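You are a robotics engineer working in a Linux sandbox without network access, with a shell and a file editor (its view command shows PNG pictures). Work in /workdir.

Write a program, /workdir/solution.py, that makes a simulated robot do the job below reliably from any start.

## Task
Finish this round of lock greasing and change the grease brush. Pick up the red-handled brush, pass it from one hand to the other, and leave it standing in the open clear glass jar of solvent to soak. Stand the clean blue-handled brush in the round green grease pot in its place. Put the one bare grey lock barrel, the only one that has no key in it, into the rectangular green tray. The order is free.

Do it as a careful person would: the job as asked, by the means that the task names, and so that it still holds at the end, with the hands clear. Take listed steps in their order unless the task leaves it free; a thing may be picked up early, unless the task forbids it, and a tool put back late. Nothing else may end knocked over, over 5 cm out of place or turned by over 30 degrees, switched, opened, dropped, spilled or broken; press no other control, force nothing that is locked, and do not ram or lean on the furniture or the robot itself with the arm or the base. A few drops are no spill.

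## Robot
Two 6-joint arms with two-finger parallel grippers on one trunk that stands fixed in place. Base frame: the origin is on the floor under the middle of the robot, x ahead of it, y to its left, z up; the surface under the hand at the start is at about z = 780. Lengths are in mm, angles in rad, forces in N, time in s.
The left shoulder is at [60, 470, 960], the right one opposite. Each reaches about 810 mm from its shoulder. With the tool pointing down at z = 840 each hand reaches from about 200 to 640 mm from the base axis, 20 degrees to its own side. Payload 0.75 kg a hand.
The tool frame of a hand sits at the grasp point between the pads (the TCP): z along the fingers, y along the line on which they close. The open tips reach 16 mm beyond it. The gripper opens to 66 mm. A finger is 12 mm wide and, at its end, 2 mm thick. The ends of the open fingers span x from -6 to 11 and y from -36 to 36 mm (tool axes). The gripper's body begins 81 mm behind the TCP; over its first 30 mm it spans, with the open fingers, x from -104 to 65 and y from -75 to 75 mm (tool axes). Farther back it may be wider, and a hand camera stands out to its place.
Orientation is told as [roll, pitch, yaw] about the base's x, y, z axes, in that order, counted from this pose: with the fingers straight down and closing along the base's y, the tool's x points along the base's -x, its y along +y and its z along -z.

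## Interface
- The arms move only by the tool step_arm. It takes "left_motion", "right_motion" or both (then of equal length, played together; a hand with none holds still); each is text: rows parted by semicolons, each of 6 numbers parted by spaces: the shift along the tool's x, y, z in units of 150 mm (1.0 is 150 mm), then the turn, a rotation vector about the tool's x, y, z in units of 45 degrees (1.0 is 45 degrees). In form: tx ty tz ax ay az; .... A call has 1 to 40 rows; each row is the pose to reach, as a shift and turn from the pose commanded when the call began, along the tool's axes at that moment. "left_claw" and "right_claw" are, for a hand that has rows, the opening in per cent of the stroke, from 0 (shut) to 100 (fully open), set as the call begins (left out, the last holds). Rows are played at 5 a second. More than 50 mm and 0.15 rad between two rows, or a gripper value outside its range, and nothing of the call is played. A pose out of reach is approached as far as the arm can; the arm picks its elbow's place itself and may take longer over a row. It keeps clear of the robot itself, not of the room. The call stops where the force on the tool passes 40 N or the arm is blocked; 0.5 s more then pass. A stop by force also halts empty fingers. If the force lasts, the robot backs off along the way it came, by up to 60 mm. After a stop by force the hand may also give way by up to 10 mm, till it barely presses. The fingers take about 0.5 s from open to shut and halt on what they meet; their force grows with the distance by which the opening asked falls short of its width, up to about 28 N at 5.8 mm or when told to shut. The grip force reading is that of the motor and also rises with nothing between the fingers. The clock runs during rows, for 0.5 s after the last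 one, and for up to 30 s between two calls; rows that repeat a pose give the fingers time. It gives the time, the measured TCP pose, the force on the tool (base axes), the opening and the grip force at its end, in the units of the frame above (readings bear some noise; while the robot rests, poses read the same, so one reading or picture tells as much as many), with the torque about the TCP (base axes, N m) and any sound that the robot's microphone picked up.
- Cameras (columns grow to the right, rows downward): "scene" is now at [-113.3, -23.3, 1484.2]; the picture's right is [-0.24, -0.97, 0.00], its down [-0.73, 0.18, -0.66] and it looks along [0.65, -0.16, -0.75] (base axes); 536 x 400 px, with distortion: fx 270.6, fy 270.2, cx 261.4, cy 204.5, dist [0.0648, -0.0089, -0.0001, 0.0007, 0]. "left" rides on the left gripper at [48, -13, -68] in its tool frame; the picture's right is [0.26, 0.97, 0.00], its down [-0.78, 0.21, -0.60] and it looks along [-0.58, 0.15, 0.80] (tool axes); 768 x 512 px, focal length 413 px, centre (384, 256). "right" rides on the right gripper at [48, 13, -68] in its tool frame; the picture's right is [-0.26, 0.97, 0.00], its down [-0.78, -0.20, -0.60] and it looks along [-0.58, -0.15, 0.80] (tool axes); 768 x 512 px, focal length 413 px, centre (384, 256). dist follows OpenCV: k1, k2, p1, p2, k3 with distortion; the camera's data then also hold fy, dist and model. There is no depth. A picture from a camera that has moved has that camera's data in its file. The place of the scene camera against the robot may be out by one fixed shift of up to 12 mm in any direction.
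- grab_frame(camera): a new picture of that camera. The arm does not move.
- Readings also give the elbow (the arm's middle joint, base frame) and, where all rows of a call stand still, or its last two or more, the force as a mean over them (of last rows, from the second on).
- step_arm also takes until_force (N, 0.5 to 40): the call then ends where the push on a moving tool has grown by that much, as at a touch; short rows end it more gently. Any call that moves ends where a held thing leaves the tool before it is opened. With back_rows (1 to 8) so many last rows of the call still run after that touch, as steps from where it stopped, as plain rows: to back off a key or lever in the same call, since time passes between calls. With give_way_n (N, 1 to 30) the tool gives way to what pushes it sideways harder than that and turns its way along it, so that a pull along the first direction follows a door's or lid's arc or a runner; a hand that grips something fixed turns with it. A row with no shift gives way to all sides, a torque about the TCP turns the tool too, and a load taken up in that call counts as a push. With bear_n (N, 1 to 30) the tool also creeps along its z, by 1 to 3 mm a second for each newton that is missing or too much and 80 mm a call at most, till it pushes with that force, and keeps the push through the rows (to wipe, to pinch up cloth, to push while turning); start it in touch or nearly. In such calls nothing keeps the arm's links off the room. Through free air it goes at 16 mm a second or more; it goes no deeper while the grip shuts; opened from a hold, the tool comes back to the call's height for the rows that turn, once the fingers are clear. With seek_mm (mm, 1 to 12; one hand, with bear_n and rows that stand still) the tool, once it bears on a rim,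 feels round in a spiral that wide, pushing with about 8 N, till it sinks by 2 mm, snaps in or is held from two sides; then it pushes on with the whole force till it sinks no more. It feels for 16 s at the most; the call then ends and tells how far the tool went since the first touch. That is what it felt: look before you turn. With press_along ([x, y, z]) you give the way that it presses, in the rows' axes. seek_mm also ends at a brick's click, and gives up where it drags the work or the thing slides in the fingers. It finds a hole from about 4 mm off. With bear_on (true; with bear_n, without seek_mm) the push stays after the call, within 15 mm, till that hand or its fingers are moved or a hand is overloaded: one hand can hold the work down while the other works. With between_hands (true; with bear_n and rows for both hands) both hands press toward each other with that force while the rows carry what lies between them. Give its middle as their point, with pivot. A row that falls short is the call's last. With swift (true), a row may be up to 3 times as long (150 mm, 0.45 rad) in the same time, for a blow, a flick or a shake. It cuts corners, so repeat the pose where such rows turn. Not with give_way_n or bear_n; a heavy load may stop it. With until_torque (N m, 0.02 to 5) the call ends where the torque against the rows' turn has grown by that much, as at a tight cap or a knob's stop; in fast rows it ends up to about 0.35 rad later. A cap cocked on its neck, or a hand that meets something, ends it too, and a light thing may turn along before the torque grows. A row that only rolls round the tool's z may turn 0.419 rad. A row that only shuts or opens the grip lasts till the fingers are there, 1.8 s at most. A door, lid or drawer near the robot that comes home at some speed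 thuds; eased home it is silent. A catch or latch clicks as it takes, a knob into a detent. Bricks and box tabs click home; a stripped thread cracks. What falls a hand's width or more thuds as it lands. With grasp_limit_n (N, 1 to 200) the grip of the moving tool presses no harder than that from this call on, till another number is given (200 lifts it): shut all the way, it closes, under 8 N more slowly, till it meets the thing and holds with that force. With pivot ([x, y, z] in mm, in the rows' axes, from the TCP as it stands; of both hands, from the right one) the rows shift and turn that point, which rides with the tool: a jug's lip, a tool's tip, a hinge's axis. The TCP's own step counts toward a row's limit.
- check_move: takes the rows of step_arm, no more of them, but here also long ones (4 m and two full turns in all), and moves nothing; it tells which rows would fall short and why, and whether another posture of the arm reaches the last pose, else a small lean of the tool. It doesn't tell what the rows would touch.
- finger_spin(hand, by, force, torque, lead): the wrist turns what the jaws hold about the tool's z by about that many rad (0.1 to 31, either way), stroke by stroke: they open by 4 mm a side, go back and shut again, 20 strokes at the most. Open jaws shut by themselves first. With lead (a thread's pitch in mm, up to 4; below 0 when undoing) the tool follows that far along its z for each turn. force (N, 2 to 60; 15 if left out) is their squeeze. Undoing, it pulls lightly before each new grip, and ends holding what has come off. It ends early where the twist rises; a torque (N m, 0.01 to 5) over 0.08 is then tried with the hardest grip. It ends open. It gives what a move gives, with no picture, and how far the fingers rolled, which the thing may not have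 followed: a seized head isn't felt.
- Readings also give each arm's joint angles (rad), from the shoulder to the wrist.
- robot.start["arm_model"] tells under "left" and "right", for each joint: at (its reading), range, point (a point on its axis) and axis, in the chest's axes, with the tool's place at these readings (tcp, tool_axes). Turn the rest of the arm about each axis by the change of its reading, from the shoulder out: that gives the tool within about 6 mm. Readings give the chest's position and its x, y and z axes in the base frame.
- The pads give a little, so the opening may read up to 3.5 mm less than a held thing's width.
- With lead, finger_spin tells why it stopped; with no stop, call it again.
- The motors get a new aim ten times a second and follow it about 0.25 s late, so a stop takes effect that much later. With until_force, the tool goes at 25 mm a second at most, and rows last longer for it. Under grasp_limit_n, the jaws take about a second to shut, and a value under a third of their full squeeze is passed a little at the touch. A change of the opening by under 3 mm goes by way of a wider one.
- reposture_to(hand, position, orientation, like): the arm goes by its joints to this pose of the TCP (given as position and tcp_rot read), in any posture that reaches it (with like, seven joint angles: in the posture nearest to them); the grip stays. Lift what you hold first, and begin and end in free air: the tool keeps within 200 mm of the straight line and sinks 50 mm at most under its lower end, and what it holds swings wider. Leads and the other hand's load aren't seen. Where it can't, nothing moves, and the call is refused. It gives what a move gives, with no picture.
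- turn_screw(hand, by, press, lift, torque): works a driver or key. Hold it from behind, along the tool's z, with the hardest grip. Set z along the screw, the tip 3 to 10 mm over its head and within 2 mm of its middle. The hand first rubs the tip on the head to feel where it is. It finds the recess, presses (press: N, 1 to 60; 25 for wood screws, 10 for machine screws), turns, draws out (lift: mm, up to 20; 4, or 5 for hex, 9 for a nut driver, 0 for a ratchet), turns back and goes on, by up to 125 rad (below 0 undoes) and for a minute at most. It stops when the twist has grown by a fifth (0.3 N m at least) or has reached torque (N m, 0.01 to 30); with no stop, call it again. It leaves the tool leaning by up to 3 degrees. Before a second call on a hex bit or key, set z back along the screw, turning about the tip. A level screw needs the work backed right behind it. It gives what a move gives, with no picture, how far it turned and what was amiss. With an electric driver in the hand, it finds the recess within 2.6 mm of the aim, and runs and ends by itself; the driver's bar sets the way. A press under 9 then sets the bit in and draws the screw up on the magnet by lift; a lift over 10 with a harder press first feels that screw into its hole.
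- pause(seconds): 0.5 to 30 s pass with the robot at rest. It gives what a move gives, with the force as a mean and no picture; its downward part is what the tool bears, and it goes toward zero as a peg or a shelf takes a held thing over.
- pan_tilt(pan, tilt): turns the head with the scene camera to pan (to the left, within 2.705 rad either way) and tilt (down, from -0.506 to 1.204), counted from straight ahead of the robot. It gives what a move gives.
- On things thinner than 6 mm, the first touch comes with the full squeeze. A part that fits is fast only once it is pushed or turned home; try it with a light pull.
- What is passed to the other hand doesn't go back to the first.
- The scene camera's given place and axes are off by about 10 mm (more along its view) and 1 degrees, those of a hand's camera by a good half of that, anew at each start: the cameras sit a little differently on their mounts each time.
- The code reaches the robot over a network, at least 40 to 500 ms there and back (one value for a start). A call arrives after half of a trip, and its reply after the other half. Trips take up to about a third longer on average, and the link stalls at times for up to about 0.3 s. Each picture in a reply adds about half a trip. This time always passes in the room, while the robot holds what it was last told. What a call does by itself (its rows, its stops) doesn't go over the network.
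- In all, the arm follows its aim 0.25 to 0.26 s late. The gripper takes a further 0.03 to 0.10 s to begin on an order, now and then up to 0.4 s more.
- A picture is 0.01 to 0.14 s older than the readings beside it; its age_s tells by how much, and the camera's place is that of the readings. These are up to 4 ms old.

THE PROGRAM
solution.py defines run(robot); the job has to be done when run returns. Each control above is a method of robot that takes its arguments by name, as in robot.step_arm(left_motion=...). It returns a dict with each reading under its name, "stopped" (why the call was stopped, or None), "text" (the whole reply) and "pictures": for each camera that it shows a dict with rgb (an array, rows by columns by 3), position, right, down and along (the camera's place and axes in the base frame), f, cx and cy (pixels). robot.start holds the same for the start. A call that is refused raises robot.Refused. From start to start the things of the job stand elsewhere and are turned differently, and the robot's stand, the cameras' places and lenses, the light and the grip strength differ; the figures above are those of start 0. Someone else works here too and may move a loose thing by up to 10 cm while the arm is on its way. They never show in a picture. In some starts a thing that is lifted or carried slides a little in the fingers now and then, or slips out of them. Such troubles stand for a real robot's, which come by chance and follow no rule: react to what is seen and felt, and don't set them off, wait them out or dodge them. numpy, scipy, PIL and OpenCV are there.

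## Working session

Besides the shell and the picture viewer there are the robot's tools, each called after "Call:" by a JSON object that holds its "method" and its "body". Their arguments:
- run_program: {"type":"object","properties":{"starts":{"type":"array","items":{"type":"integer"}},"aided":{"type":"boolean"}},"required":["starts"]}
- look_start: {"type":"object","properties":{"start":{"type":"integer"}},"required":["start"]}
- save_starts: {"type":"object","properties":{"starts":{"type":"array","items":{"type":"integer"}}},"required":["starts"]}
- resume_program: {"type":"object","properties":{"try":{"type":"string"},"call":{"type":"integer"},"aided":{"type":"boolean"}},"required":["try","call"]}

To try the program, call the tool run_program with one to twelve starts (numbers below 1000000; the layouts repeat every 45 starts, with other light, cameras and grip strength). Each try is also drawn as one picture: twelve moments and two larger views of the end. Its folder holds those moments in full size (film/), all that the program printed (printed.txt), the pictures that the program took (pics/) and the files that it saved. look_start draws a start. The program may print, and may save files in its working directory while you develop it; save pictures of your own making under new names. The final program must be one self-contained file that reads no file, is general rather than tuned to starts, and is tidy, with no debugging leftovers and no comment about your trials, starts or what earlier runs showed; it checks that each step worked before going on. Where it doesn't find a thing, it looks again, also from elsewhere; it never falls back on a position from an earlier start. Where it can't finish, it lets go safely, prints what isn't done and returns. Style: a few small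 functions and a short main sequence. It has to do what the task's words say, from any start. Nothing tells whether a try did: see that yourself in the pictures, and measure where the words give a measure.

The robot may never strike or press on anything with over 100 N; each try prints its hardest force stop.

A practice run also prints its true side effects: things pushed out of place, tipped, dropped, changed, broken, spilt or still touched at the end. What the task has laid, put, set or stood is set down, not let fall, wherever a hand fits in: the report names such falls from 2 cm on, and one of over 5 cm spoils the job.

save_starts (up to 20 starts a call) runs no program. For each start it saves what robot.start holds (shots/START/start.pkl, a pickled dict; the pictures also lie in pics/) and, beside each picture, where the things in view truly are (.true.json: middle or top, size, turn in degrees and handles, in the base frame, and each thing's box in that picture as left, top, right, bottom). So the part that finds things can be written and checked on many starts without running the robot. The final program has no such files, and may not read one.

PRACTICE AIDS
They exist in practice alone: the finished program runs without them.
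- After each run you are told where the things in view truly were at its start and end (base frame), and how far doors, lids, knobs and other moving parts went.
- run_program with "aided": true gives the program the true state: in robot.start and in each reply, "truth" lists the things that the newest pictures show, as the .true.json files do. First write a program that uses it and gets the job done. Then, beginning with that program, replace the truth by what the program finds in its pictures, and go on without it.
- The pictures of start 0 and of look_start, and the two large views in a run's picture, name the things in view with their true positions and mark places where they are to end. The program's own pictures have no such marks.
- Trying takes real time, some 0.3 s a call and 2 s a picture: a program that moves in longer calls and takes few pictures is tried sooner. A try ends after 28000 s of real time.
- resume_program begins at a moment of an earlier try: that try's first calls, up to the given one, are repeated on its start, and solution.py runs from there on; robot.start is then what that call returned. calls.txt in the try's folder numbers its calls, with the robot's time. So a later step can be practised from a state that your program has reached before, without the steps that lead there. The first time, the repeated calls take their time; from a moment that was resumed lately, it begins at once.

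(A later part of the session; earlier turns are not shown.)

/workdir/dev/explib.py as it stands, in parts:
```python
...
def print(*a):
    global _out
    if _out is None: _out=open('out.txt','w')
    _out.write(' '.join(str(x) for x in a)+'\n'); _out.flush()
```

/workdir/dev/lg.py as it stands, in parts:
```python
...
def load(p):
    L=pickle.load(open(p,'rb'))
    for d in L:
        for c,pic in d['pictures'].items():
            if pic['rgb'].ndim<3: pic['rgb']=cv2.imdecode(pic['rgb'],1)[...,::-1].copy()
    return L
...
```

View /workdir/pics/m1.png

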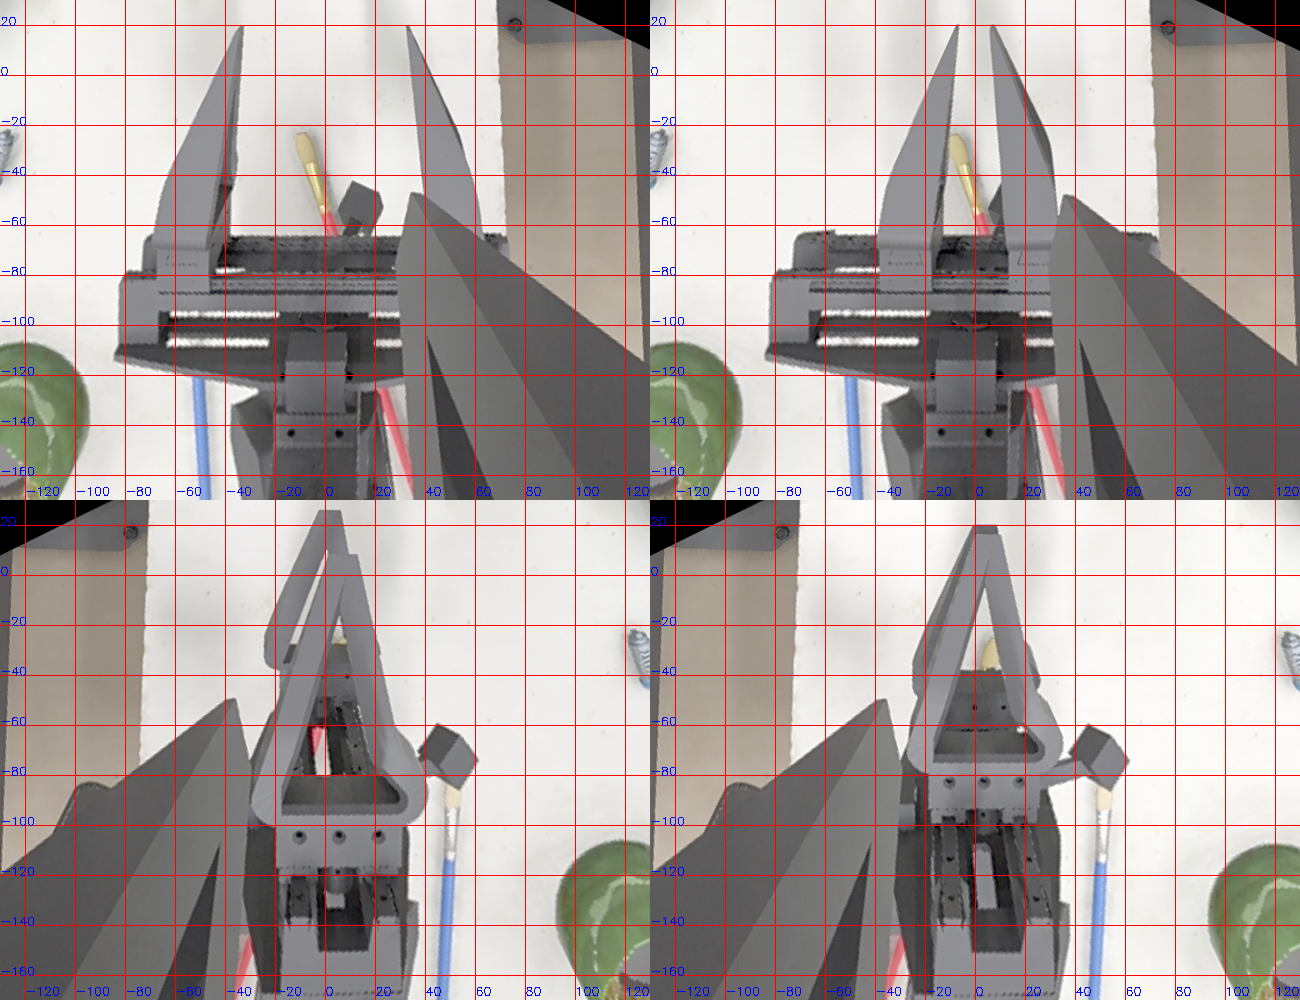

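```bash
cd /workdir; ls; ls dev runs; cat dev/kin.py; cat dev/explib.py
```

```text
dev
pics
runs
shots
solution.py
start0
dev:
cal.py
e1.py
e2.py
e3.py
e4.py
e5.py
explib.py
fit1.py
kin.py
layouts.py
lg.py
mont.py
sh.py
t1.py
t2.py
t3.py
t4.py
t5.py
t6.py

runs:
004_start0
005_start0
006_start0
007_start0
007_start2
007_start4
008_start0
008_start18
008_start2
008_start36
008_start39
008_start4
008_start48
008_start5
008_start8
009_start1
010_start1
import numpy as np, cv2
from scipy.spatial.transform import Rotation
SIDE={'left':-1,'right':1}
UPPER,BEND,FORE,HAND=305.85,0.196,300.0,199.7
LIM=np.array([[-3.054,3.054],[-1.815,1.222],[0.035,3.107],[-3.054,3.054],[-1.833,2.199],[-3.054,3.054]])
def rot(ax,a): return Rotation.from_euler(ax,a).as_matrix()
DOWN=np.diag([-1.,1,-1])
def shoulder(h): return np.array([60.,-470*SIDE[h],960])
def fk(h,q):
    s=SIDE[h]; B=rot('z',s*q[0])
    e=shoulder(h)+B@rot('y',q[1]+BEND)[:,2]*UPPER
    F=B@rot('y',q[1]+q[2]); w=e+F[:,2]*FORE
    R=F@rot('ZYZ',[s*q[3],q[4],s*q[5]])
    return w+R[:,2]*HAND,R
def ik(h,p,R):
    s=SIDE[h]; w=p-HAND*R[:,2]-shoulder(h); d=np.linalg.norm(w)
    if d>=UPPER+FORE: return []
    hd=np.arctan2(w[1],w[0]); a=np.arccos(w[2]/d)
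    up=a-np.arccos((UPPER**2+d*d-FORE**2)/(2*UPPER*d)); fo=a+np.arccos((FORE**2+d*d-UPPER**2)/(2*FORE*d))
    e=Rotation.from_matrix((rot('z',hd)@rot('y',fo)).T@R).as_euler('ZYZ')
    wr=lambda x:(x+np.pi)%(2*np.pi)-np.pi
    b=[s*hd,up-BEND,fo-up+BEND]
    return [np.array(b+[s*e[0],e[1],s*e[2]]),np.array(b+[wr(s*e[0]+np.pi),-e[1],wr(s*e[2]+np.pi)])]
def pose(r,h): return np.array(r[h+'_position'],float),rot('xyz',r[h+'_tcp_rot'])@DOWN
def joints(r,h): return np.delete(np.array(r[h+'_joint angles']),2)
import pickle
class Log:
    def __init__(s,robot):
        s.robot=robot; s.last=robot.start; s.log=[]; s.rec('start',{},robot.start); s.cmd={h:pose(s.last,h) for h in SIDE}
    def rec(s,name,kw,r):
        d={k:v for k,v in r.items() if k!='pictures'}
        d['pictures']={c:{k:(v if k!='rgb' else cv2.imencode('.png',v[...,::-1])[1]) for k,v in p.items()} for c,p in r.get('pictures',{}).items()}
        d['call']=name; d['kw']=kw; d['cmd']=dict(getattr(s,'cmd',{})); s.log.append(d)
    def save(s): pickle.dump(s.log,open('log.pkl','wb'))
    def __call__(s,name,**kw):
        r=getattr(s.robot,name)(**kw); s.rec(name,kw,r)
        if 'left_position' in r: s.last=r
        if r.get('stopped'):
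            for h in SIDE:
                if h+'_motion' in kw: s.cmd[h]=pose(r,h)
        return r
    def move(s,h,p,R,claw=None,step=40,ang=0.13,extra=0,**kw):
        p0,R0=s.cmd[h]; p=np.array(p,float)
        d=R0.T@(p-p0); w=Rotation.from_matrix(R0.T@R).as_rotvec()
        n=int(max(1,np.ceil(np.linalg.norm(d)/step),np.ceil(np.linalg.norm(w)/ang)))
        rows=[np.r_[d/150,w/(np.pi/4)]*min(1,k/n) for k in range(1,n+1+extra)]
        a={h+'_motion':';'.join(' '.join('%.5f'%x for x in r) for r in rows)}
        if claw is not None: a[h+'_claw']=claw
        s.cmd[h]=(p,R)
        r=s('step_arm',**a,**kw)
        pm,Rm=pose(r,h)
        print(len(s.log)-1,h,'t',r['time_s'],'to',p.round(),'err',(pm-p).round(1),np.degrees(Rotation.from_matrix(Rm@R.T).as_rotvec()).round(1),'F',r[h+'_ft_force'],'w',r[h+'_width'],r[h+'_grasp_force'],'q',joints(r,h).round(2),r['stopped'],list(r.get('pictures',{})))
        return r
def thing(r,n):
    for t in (r['truth']['things'] if isinstance(r['truth'],dict) else r['truth']):
        if t['name']==n: return t
def run(robot):
    L=Log(robot)
    try: main(L)
    finally: L.save()
def jmove(s,h,p,R,claw=None,**kw):
    p0,R0=s.cmd[h]; p=np.array(p,float)
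    q0=ik(h,p0,R0)[0]; q1=ik(h,p,R)[0]
    assert (q1>LIM[:,0]).all() and (q1<LIM[:,1]).all(),q1
    n=int(max(2,np.linalg.norm(p-p0)/35,abs(q1-q0).sum()/0.16))+1
    P=[(p0+(p-p0)*t,fk(h,q0+(q1-q0)*t)[1]) for t in np.linspace(0,1,n+1)[1:]]
    for i in range(0,n,20):
        p0,R0=s.cmd[h]
        rows=[np.r_[R0.T@(a-p0)/150,Rotation.from_matrix(R0.T@b).as_rotvec()/(np.pi/4)] for a,b in P[i:i+20]]
        a={h+'_motion':';'.join(' '.join('%.5f'%x for x in r) for r in rows)}
        if claw is not None: a[h+'_claw']=claw
        s.cmd[h]=P[i:i+20][-1]
        r=s('step_arm',**a,**kw)
    pm,Rm=pose(r,h)
    print(len(s.log)-1,h,'J t',r['time_s'],'to',p.round(),'err',(pm-p).round(1),np.degrees(Rotation.from_matrix(Rm@R.T).as_rotvec()).round(1),'F',r[h+'_ft_force'],'w',r[h+'_width'],r[h+'_grasp_force'],'q',joints(r,h).round(2),r['stopped'])
    return r
Log.jmove=jmove
def show(L,cam,*names):
    r=L('grab_frame',camera=cam)
    for n in names:
        t=thing(r,n); print('    ',len(L.log)-1,n,t and (t['centre'],t['yaw'],t['tilt'],t['foot_top_z']))
    return r
def frame(x,z):
    z=np.array(z,float);z/=np.linalg.norm(z);x=np.array(x,float);x-=z*(x@z);x/=np.linalg.norm(x)
    return np.c_[x,np.cross(z,x),z]
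def hd(deg): return rot('z',np.radians(deg))[:,0]
UP=np.array([0,0,1.])
def pick(L,h,name,off):
    b=thing(L.log[0],name); u=hd(b['yaw']); g=np.array(b['centre'])-u*off; R=frame(u,-UP)
    L.jmove(h,[g[0],g[1],900],R,claw=50)
    L.move(h,[g[0],g[1],815],R)
    r=L.move(h,[g[0],g[1],770],R,step=2,until_force=6); print(r['text'].split('\n')[-1],r[h+'_position'])
    p,R=L.cmd[h]
    L.move(h,p+UP*1,R,extra=1)
    L.move(h,p+UP*1,R,claw=0,extra=2); show(L,h,name)
    L.move(h,p+UP*50,R,step=15); show(L,h,name)
    L.move(h,[g[0],g[1],1020],R)
_out=None
def print(*a):
    global _out
    if _out is None: _out=open('out.txt','w')
    _out.write(' '.join(str(x) for x in a)+'\n'); _out.flush()
```

```bash
cd /workdir; cat dev/cal.py; cat dev/lg.py; cat dev/sh.py; cat dev/mont.py; cat dev/layouts.py
```

```text
from lg import *
from scipy.optimize import least_squares
import itertools,time,sys
np.set_printoptions(precision=1,suppress=True,linewidth=200)
BENCH=780.
class A:
    def __init__(s,h,start):
        s.h=h;p,R=pose(start,h);pic=start['pictures'][h]
        s.mp=R.T@(pic['position']-p); s.mR=Rotation.from_matrix(R.T@axes(pic).T).as_matrix(); s.x=np.zeros(NP)
    def cam(s,q):
        dq=s.x[:6].copy()
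        if NP>12:
            e=1e-4;z=fk(s.h,q)[0][2]
            for j in (1,2,3,4):
                d=np.zeros(6);d[j]=e
                dq[j]-=s.x[11+j]*(fk(s.h,q+d)[0][2]-z)/e/(400 if j<3 else 200)
        p,R=fk(s.h,q+dq)
        return p+R@(s.mp+s.x[6:9]),R@Rotation.from_rotvec(s.x[9:12]).as_matrix()@s.mR
class V:
    def __init__(s,arm,pic):
        s.arm=arm;s.pic=pic;R=axes(pic).T@arm.mR.T; s.q=ik(arm.h,pic['position']-R@arm.mp,R)[0]
    def ortho(s,im,z=BENCH,x0=220,y0=-560,w=560,h=1120):
        c,R=s.arm.cam(s.q)
        H=K(s.pic)@R.T@np.c_[[1,0,0],[0,1,0],np.array([x0,y0,z])-c]
        return cv2.warpPerspective(im,H,(w,h),flags=cv2.INTER_LINEAR|cv2.WARP_INVERSE_MAP)
def specks(v):
    g=np.log(v.pic['rgb'].astype('f4')@np.float32([.2,.3,.5])+8)
    sm=cv2.GaussianBlur(g,(0,0),1.0)
    ground=cv2.morphologyEx(sm,cv2.MORPH_CLOSE,np.ones((9,9)))
    k=np.ones((13,13))
    plain=(cv2.dilate(ground,k)-cv2.erode(sm,k)<0.3)&(cv2.dilate(ground,k)-cv2.erode(ground,k)<0.07)&(sm>np.percentile(sm,90)-0.45)
    m=v.ortho(plain.astype('f4')); o=v.ortho(g)*m
    bl=lambda sg:cv2.GaussianBlur(o,(0,0),sg)/(cv2.GaussianBlur(m,(0,0),sg)+1e-6)
    rel=(bl(3.5)-bl(1.0))*(m>.99)
    ys,xs=np.nonzero((rel==cv2.dilate(rel,np.ones((9,9))))&(rel>0.005)&(cv2.erode(m,np.ones((5,5)))>.99))
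    k=np.argsort(-rel[ys,xs])[:200];ys,xs=ys[k],xs[k]
    soft=np.pad(np.tanh(cv2.GaussianBlur(rel,(0,0),1.5)/0.004),24)
    D=np.array([soft[y:y+49:2,x:x+49:2] for x,y in zip(xs,ys)]).reshape(-1,25,25);D[:,10:15,10:15]=0;D=D.reshape(-1,625)
    D/=np.linalg.norm(D,axis=1,keepdims=True)+1e-9
    P=np.c_[xs+220,ys-560,xs*0+BENCH];c,R=v.arm.cam(v.q)
    return P,(P-c)@R,D
def calibrate(arms,views,verbose=True):
    sig=np.r_[np.radians([1,.5,.7,3,1.5,2]),3,3,3,np.radians([.4,.4,.4]),np.radians([.5]*4)][:NP]
    x=np.zeros(2*NP)
    for gate,thr,scales in ((90,.42,(10,2)),(6,.35,(.7,))):
        F=[specks(v) for v in views];I=[];Ry=[]
        for i,j in itertools.combinations(range(len(views)),2):
            if not len(F[i][0]) or not len(F[j][0]): continue
            S=F[i][2]@F[j][2].T*(np.linalg.norm(F[i][0][:,None]-F[j][0],axis=2)<gate)
            for a in np.argsort(-S.max(1))[:25]:
                b=S[a].argmax()
                if S[a,b]>thr and S[:,b].argmax()==a: I.append((i,j));Ry.append((F[i][1][a],F[j][1][b]))
        I=np.array(I);Ry=np.array(Ry)
        def gaps(x):
            for k,a in enumerate(arms): a.x=x[NP*k:NP*k+NP]*sig
            C,R=map(np.array,zip(*[v.arm.cam(v.q) for v in views]))
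            d=np.einsum('nkij,nkj->nki',R[I],Ry);P=C[I]+d*((BENCH-C[I][...,2:])/d[...,2:])
            return (P[:,0]-P[:,1])[:,:2]
        for sc in scales:
            for it in range(3):
                w=1/np.sqrt(sc**2+(gaps(x)**2).sum(1,keepdims=True))*0.4
                x=least_squares(lambda x:np.r_[(gaps(x)*w).ravel(),x],x,max_nfev=2).x
        e=np.linalg.norm(gaps(x),axis=1)
        cross=np.array([views[i].arm is not views[j].arm for i,j in I])
        calibrate.last=(I[e<3],Ry[e<3])
        if verbose: print('  matches',len(I),'inl',(e<2).sum(),'cross',(cross&(e<2)).sum(),'median',np.median(e[e<4]).round(2),np.bincount(I[e<2].ravel()))
NP=int(sys.argv[1]) if __name__=='__main__' else 12
def get(s,run='008'):
    L=load(f'../runs/{run}_start{s}/log.pkl')
    arms={h:A(h,L[0]) for h in ('right','left')}
    views=[V(arms[c],p) for d in L for c,p in d['pictures'].items() if c!='scene']
    return L,arms,views
if __name__=='__main__':
  for s in (0,2,4,5,8,18,36,39,48):
    L,arms,views=get(s);t=time.time();print(s)
    calibrate(list(arms.values()),views)
    for a in arms.values(): print('  ',a.h,np.degrees(a.x[:6]),a.x[6:9],np.degrees(a.x[9:]),round(time.time()-t,1))
import pickle,cv2,numpy as np
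from kin import *
from mont import mont
def load(p):
    L=pickle.load(open(p,'rb'))
    for d in L:
        for c,pic in d['pictures'].items():
            if pic['rgb'].ndim<3: pic['rgb']=cv2.imdecode(pic['rgb'],1)[...,::-1].copy()
    return L
def axes(pic): return np.array([pic['right'],pic['down'],pic['along']],float)
def K(pic): return np.array([[pic['f'],0,pic['cx']],[0,pic.get('fy',pic['f']),pic['cy']],[0,0,1.]])
def proj(pic,P):
    P=(np.atleast_2d(P)-pic['position'])@axes(pic).T
    return cv2.projectPoints(P.astype(float),np.zeros(3),np.zeros(3),K(pic),np.array(pic.get('dist',np.zeros(5)),float))[0][:,0]
def T(d,n):
    for t in d['truth']:
        if t['name']==n: return t
def draw(pic,truth):
    im=pic['rgb'][...,::-1].copy(); a=np.linspace(0,6.283,30)
    for t in truth:
        c=np.array(t['centre']);n=t['name']
        if 'brush' in n:
            u=rot('z',np.radians(t['yaw']))[:,0]; P=[c+u*s for s in np.linspace(-130.5,130.5,10)]
        elif n=='wash jar': P=np.c_[c[0]+33*np.cos(a),c[1]+33*np.sin(a),a*0+862]
        elif n=='grease pot': P=np.c_[c[0]+42*np.cos(a),c[1]+42*np.sin(a),a*0+846]
        elif n=='lock barrel': P=[c]
        else: continue
        for u,v in proj(pic,np.array(P)):
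            if abs(u)<3000 and abs(v)<3000: cv2.circle(im,(int(u),int(v)),2,(255,0,255),-1)
    return im
import sys
from lg import *
L=load(sys.argv[1]+'/log.pkl')
idx=[int(a) for a in sys.argv[4:]] or [i for i,d in enumerate(L) if d['pictures']]
ims=[list(L[i]['pictures'].values())[0]['rgb'][...,::-1] for i in idx]
mont(ims,'/workdir/pics/m1.png',int(sys.argv[2]),float(sys.argv[3]),[str(i)+list(L[i]['pictures'])[0] for i in idx])
import sys,cv2,numpy as np
def mont(files,out,cols=3,scale=1.0,labels=None):
    ims=[]
    for i,f in enumerate(files):
        im=cv2.imread(f) if isinstance(f,str) else f.copy()
        if scale!=1: im=cv2.resize(im,None,fx=scale,fy=scale,interpolation=cv2.INTER_AREA if scale<1 else cv2.INTER_CUBIC)
        l=labels[i] if labels else (f[-28:] if isinstance(f,str) else '')
        cv2.putText(im,l,(3,14),0,0.45,(0,0,0),3);cv2.putText(im,l,(3,14),0,0.45,(0,255,255),1)
        ims.append(im)
    h=max(i.shape[0] for i in ims);w=max(i.shape[1] for i in ims)
    rows=(len(ims)+cols-1)//cols
    M=np.zeros((rows*h,cols*w,3),np.uint8)
    for k,im in enumerate(ims):
        M[k//cols*h:k//cols*h+im.shape[0],k%cols*w:k%cols*w+im.shape[1]]=im
    cv2.imwrite(out,M)
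if __name__=='__main__':
    mont(sys.argv[4:],sys.argv[1],int(sys.argv[2]),float(sys.argv[3]))
import json,pickle,glob,os
ids=sorted(int(x) for x in os.listdir('shots'))
for s in ids:
    T={}
    for c in ('scene','left','right'):
        for t in json.load(open(f'shots/{s}/pics/000_{c}.true.json'))['things']: T[t['name']]=t
    d=pickle.load(open(f'shots/{s}/start.pkl','rb'))
    o=f'{s:3d} '
    for n,k in (('grease brush','R'),('clean brush','B'),('wash jar','J'),('grease pot','P'),('lock barrel','L'),('parts tray','T'),('test lock','K')):
        t=T.get(n)
        if t: o+=f"{k}{t['centre'][0]:.0f},{t['centre'][1]:.0f}"+(f",{t.get('yaw',0):.0f}" if k in 'RBLT' else '')+' '
    print(o, 'z',T['wash jar']['foot_top_z'][0])
print()
S=set()
for s in ids:
    for t in json.load(open(f'shots/{s}/pics/000_scene.true.json'))['things']:
        S.add((t['name'],tuple(t.get('size',()))))
print(sorted(S))
```

```bash
cd /workdir; python3 dev/layouts.py | cut -c1-1500; cat dev/e5.py; python3 - <<'E'
import sys; sys.path.insert(0,'dev')
from lg import *
L=load('runs/010_start1/log.pkl')
print(L[0].keys()); print(L[0]['truth'][:12]); print(L[1]['text'])
E
```

```text
  0 R341,-83,117 B432,-348,88 J495,148 P550,-228 L566,-136,112 T579,-3,161 K610,246  z 780.0
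  1 R350,-156,75 B453,-244,90 J578,232 P562,-192 L566,-36,112 T632,96,177  z 780.0
  2 R411,-212,-88 B302,-123,-77 J388,147 P544,-272 L566,-86,112 T556,125,122  z 780.0
  3 R273,-101,-91 B436,-198,90 J435,165 P521,-344 L566,-136,112 T592,0,12 K610,246  z 780.0
  4 R349,-178,66 B474,-85,-99 J423,171 P529,-290 L566,-86,112 T601,97,-132  z 780.0
  5 R371,-48,108 B418,131,-2 J488,270 P512,20 L616,114,112 T673,285,140 K660,496  z 780.0
  6 R343,-161,-94 B478,-253,-94 J472,179 P575,-396 L616,-185,112 T649,-79,98  z 780.0
  7 R292,-76,76 B408,-159,88 J470,312 P545,-209 L566,-36,112 T652,89,99 K610,346  z 780.0
  8 R380,-209,90 B322,-246,87 J573,126 P466,-225 L566,-136,112 T607,-32,-158  z 780.0
  9 R318,-249,-95 B437,-163,99 J639,88 P551,-347 L566,-186,112 T610,-73,22 K610,196  z 780.0
 10 R310,-213,88 B412,-237,91 J428,89 P517,-339 L566,-136,112 T602,-25,177 K610,246  z 780.0
 11 R299,-250,93 B427,-182,-66 J560,92 P572,-362 L566,-186,112 T643,-59,75 K610,196  z 780.0
 12 R331,-92,92 B456,-98,-95 J419,229 P556,-150 L566,-36,112 T652,140,-77  z 780.0
 13 R292,-158,103 B443,32,-72 J492,262 P546,-242 L566,-36,112 T652,68,-94  z 780.0
 14 R363,-188,-104 B440,-109,90 J414,260 P526,-206 L566,-36,112 T645,87,6 K610,346  z 780.0
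 15 R321,-119,90 B415,-187,91 J454,98 P527,-297 L566,-136,112 T631,71,-88 K610,246  z 780.0
 16 R293,-185,-86 B457,-92,-94 J561,148 P570,-352 L566,-136,112 T620,-19,43 K610,246  z 780.0
 17 R304,-193,-86 B424,-256,77 J527,135 P548,-227 L566,-136,112 T578,-53,1 K610,246  z 780.0
 18 R272,-209,-91 B336,-128,-80 J504,138 P572,-315 L566,-136,112 T662,-126,70 K610,246  z 780.0
 19 R335,-68,-83 B457,-209,95 J422,42 P550,-320 L566,-136,112 T638,-31,10 K610,246  z 780.0
 20 R387,-285,93 B441,-111,-88 J442,244 P572,-267 L566,-136,112 T581,-33,7 K610,246  z 780.0
 21 R381,-77,100 B440,-109,90 J440,316 P538,-251 L566,-36,112 T625,59,174 K610,346  z 780.0
 22 R296,-77,-74 B428,-170,82 J505,222 P515,-274 L566,-136,112 T582,10,-52 K610,246  z 780.0
 23 R353,-134,118 B471,-162,97 J648,92 P518,-362 L566,-186,112 T639,-77,19 K610,196  z 780.0
 24 R334,-154,123 B491,-13,-106 J414,303 P533,-228 L566,-36,112 T622,90,-85 K610,346  z 780.0
 25 R315,-233,77 B425,-259,79 J391,176 P563,-235 L566,-136,112 T608,-2,93 K610,246  z 780.0
 26 R312,-60,-96 B428,-162,-84 J441,166 P520,-209 L566,-36,112 T642,116,99 K610,346  z 780.0
 27 R315,-266,70 B425,-172,81 J403,29 P512,-429 L566,-186,112 T607,72,22 K610,196  z 780.0
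 28 R365,-211,-93 B404,-62,-87 J458,188 P506,-279 L566,-86,112 T627,120,93  z 780.0
 29 R345,-203,122 B450,-139,-84 J457,104 P557,-326 L566,-136,112 T616,-21,87 K610,246  z 780.0
 30 R375,-69,47 B457,-303,64 J560,273 P595,-295 L616,-86,112 T642,76,115 K660,296  z 780.0
 31 R354,-268,-63 B458,-95,-93 J496,180 P538,-267 L566,-136,112 T665,-127,177 K610,246  z 780.0
 32 R356,-162,89 B410,-179,-89 J500,163 P559,-259 L566,-136,112 T660,-100,79 K610,246  z 780.0
 33 R296,-137,97 B456,-128,-96 J460,76 P501,-328 L566,-136,112 T638,65,29 K610,246  z 780.0
 34 R340,-57,-79 B422,-120,-91 J463,256 P510,-273 L566,-136,112 T591,20,-59 K610,246  z 780.0
 35 R422,-180,-76 B333,-177,82 J383,168 P575,-259 L566,-86,112 T621,34,-150  z 780.0
 36 R389,-106,-97 B480,-141,-87 J385,159 P552,-241 L566,-136,112 T612,-26,100  z 780.0
 37 R342,-105,-114 B439,-146,85 J403,199 P560,-150 L566,-36,112 T644,153,-82  z 780.0
 38 R378,52,81 B432,119,-86 J556,334 P545,-58 L566,64,112 T658,153,-85  z 780.0
 39 R368,-140,103 B434,-126,-89 J585,108 P527,-284 L566,-136,112 T551,-26,19 K610,246  z 780.0
 40 R429,-3,180 B490,-159,90 J459,270 P596,-171 L616,-86,112 T625,104,-55 K660,296  z 780.0
 41 R369,-19,-66 B474,-214,87 J501,165 P611,-264 L616,-136,112 T609,-15,-35  z 780.0
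 42 R349,-242,-65 B441,-226,-93 J579,78 P542,-287 L566,-186,112 T563,-75,-91 K610,196  z 780.0
 43 R380,-75,-101 B429,-238,-174 J504,189 P619,-241 L616,-135,112 T600,-14,-159  z 780.0
 44 R294,-138,91 B337,-182,92 J416,175 P479,-246 L566,-136,112 T555,91,-76 K610,246  z 780.0
 45 R341,-83,117 B432,-348,88 J495,148 P550,-228 L566,-136,112 T579,-3,161 K610,246  z 780.0
 46 R350,-156,75 B453,-244,90 J578,232 P562,-192 L566,-36,112 T632,96,177  z 780.0
 47 R411,-213,-88 B302,-123,-77 J388,147 P544,-272 L566,-86,112 T556,125,122  z 780.0
 48 R273,-102,-91 B436,-198,90 J435,165 P521,-344 L566,-136,112 T592,0,12 K610,246  z 780.0
 49 R349,-178,66 B474,-85,-99 J423,171 P529,-290 L566,-86,112 T601,97,-132 K610,296  z 780.0
 90 R341,-83,117 B432,-348,88 J495,148 P550,-228 L566,-136,112 T579,-3,161 K610,246  z 780.0
135 R341,-83,117 B432,-348,88 J495,148 P550,-228 L566,-136,112 T579,-3,161 K610,246  z 780.0

[('clean brush', (261.0, 11.0, 8.0)), ('count key', ()), ('grease brush', (261.0, 11.0, 8.0)), ('grease pot', (89.0, 87.0, 68.0)), ('key pair', (62.0, 60.0, 21.0)), ('key pair', (65.0, 49.0, 21.0)), ('lock barrel', (14.0, 14.0, 33.0)), ('lock set', (70.0, 58.0, 21.0)), ('lock set', (71.0, 56.0, 21.0)), ('lock set', (96.0, 45.0, 21.0)), ('parts tray', (140.0, 100.0, 35.0)), ('sample key', (6.0, 24.0, 51.0)), ('test lock', ()), ('wash jar', (80.0, 80.0, 83.0)), ('zero key', ())]
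def main(L):
    L.jmove('left',[250,400,1080],DOWN)
    for h in ('right','left'):
        for v in VIEWS:
            L.jmove(h,*view(h,v)); L('grab_frame',camera=h)
        L.jmove(h,[250,-400*SIDE[h],1080],DOWN)
    L.jmove('left',[360,100,1100],rot('z',-1.3)@rot('y',0.0)@DOWN)
    for x in (-UP,hd(0)):
        L.jmove('right',[370,50,920],frame(x,hd(90)),claw=100); L('grab_frame',camera='left')
        L.move('right',*L.cmd['right'],claw=20,extra=3); L('grab_frame',camera='left')
VIEWS=[((340,-220,1060),0,0),((360,-40,1040),0,0),((470,-70,1010),-55,50),((470,-90,1020),-90,10),((470,-220,1020),80,0),((490,-130,1010),150,50)]
dict_keys(['stopped', 'text', 'time_s', 'left_position', 'left_tcp_rot', 'left_ft_force', 'left_torque', 'left_width', 'left_grasp_force', 'left_joint angles', 'left_elbow', 'right_position', 'right_tcp_rot', 'right_ft_force', 'right_torque', 'right_width', 'right_grasp_force', 'right_joint angles', 'right_elbow', 'chest position', 'chest axes', 'head pan, tilt', 'truth', 'arm_model', 'pictures', 'call', 'kw', 'cmd'])
[{'name': 'grease brush', 'centre': [350.0, -156.0, 784.0], 'size': [261.0, 11.0, 8.0], 'yaw': 75.0, 'tilt': 0, 'foot_top_z': [780.0, 788.0]}, {'name': 'wash jar', 'centre': [578.0, 232.0, 821.0], 'size': [80.0, 80.0, 83.0], 'yaw': -61.0, 'tilt': 0, 'foot_top_z': [780.0, 863.0]}, {'name': 'clean brush', 'centre': [453.0, -244.0, 784.0], 'size': [261.0, 11.0, 8.0], 'yaw': 90.0, 'tilt': 0, 'foot_top_z': [780.0, 788.0]}, {'name': 'grease pot', 'centre': [562.0, -192.0, 814.0], 'size': [89.0, 87.0, 68.0], 'yaw': 14.0, 'tilt': 0, 'foot_top_z': [780.0, 848.0]}, {'name': 'lock barrel', 'centre': [566.0, -36.0, 786.0], 'size': [14.0, 14.0, 33.0], 'yaw': 112.0, 'tilt': 88, 'foot_top_z': [779.0, 794.0]}, {'name': 'parts tray', 'centre': [632.0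, 96.0, 797.0], 'size': [140.0, 100.0, 35.0], 'yaw': 177.0, 'tilt': 0, 'foot_top_z': [780.0, 815.0]}]
time_s: 4.2
left_position: [252.1, 399.7, 1081.1]
left_tcp_rot: [-0.009, 0.003, 0.002]
left_ft_force: [10.2, -5.0, 6.4]
left_torque: [-0.09, -0.5, 0.07]
left_width: 65.7
left_grasp_force: 0.1
left_joint angles: [0.34, -0.508, 0.0, 1.979, 0.01, 1.67, 0.344]
left_elbow: [-29.6, 498.6, 1253.0]
right_position: [312.7, -166.4, 1048.9]
right_tcp_rot: [-0.007, 0.006, 0.002]
right_ft_force: [4.6, 5.4, 4.2]
right_torque: [-0.26, 0.21, 0.0]
right_width: 66.1
right_grasp_force: 0.2
right_joint angles: [0.876, 0.126, 0.0, 1.45, 0.0, 1.574, 0.874]
right_elbow: [121.5, -396.7, 1248.5]
left joints allow a turn about the tool's z of: [3.316, -2.618]
chest position: [-0.1, -0.0, 960.1]
chest axes: [[1.0, 0.0, 0.0], [0.0, 1.0, 0.0], [0.0, 0.0, 1.0]]
head pan, tilt: [0.087, 0.819]
```

View /workdir/start0/pics/000_scene.png

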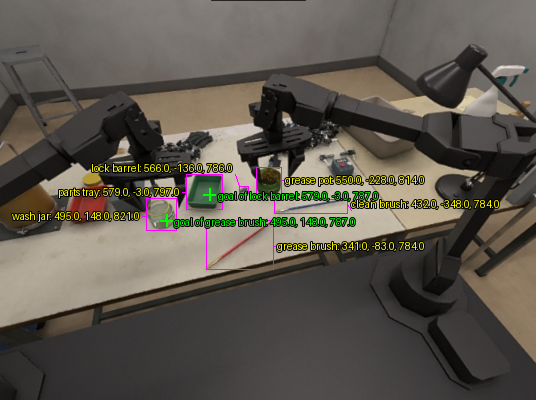

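```bash
cd /workdir/dev; python3 sh.py ../runs/010_start1 3 0.65 $(python3 -c "
from lg import *
L=load('../runs/010_start1/log.pkl')
print(' '.join([str(i) for i,d in enumerate(L) if d['pictures']][1:13]))")
```

```text
(no output)
```

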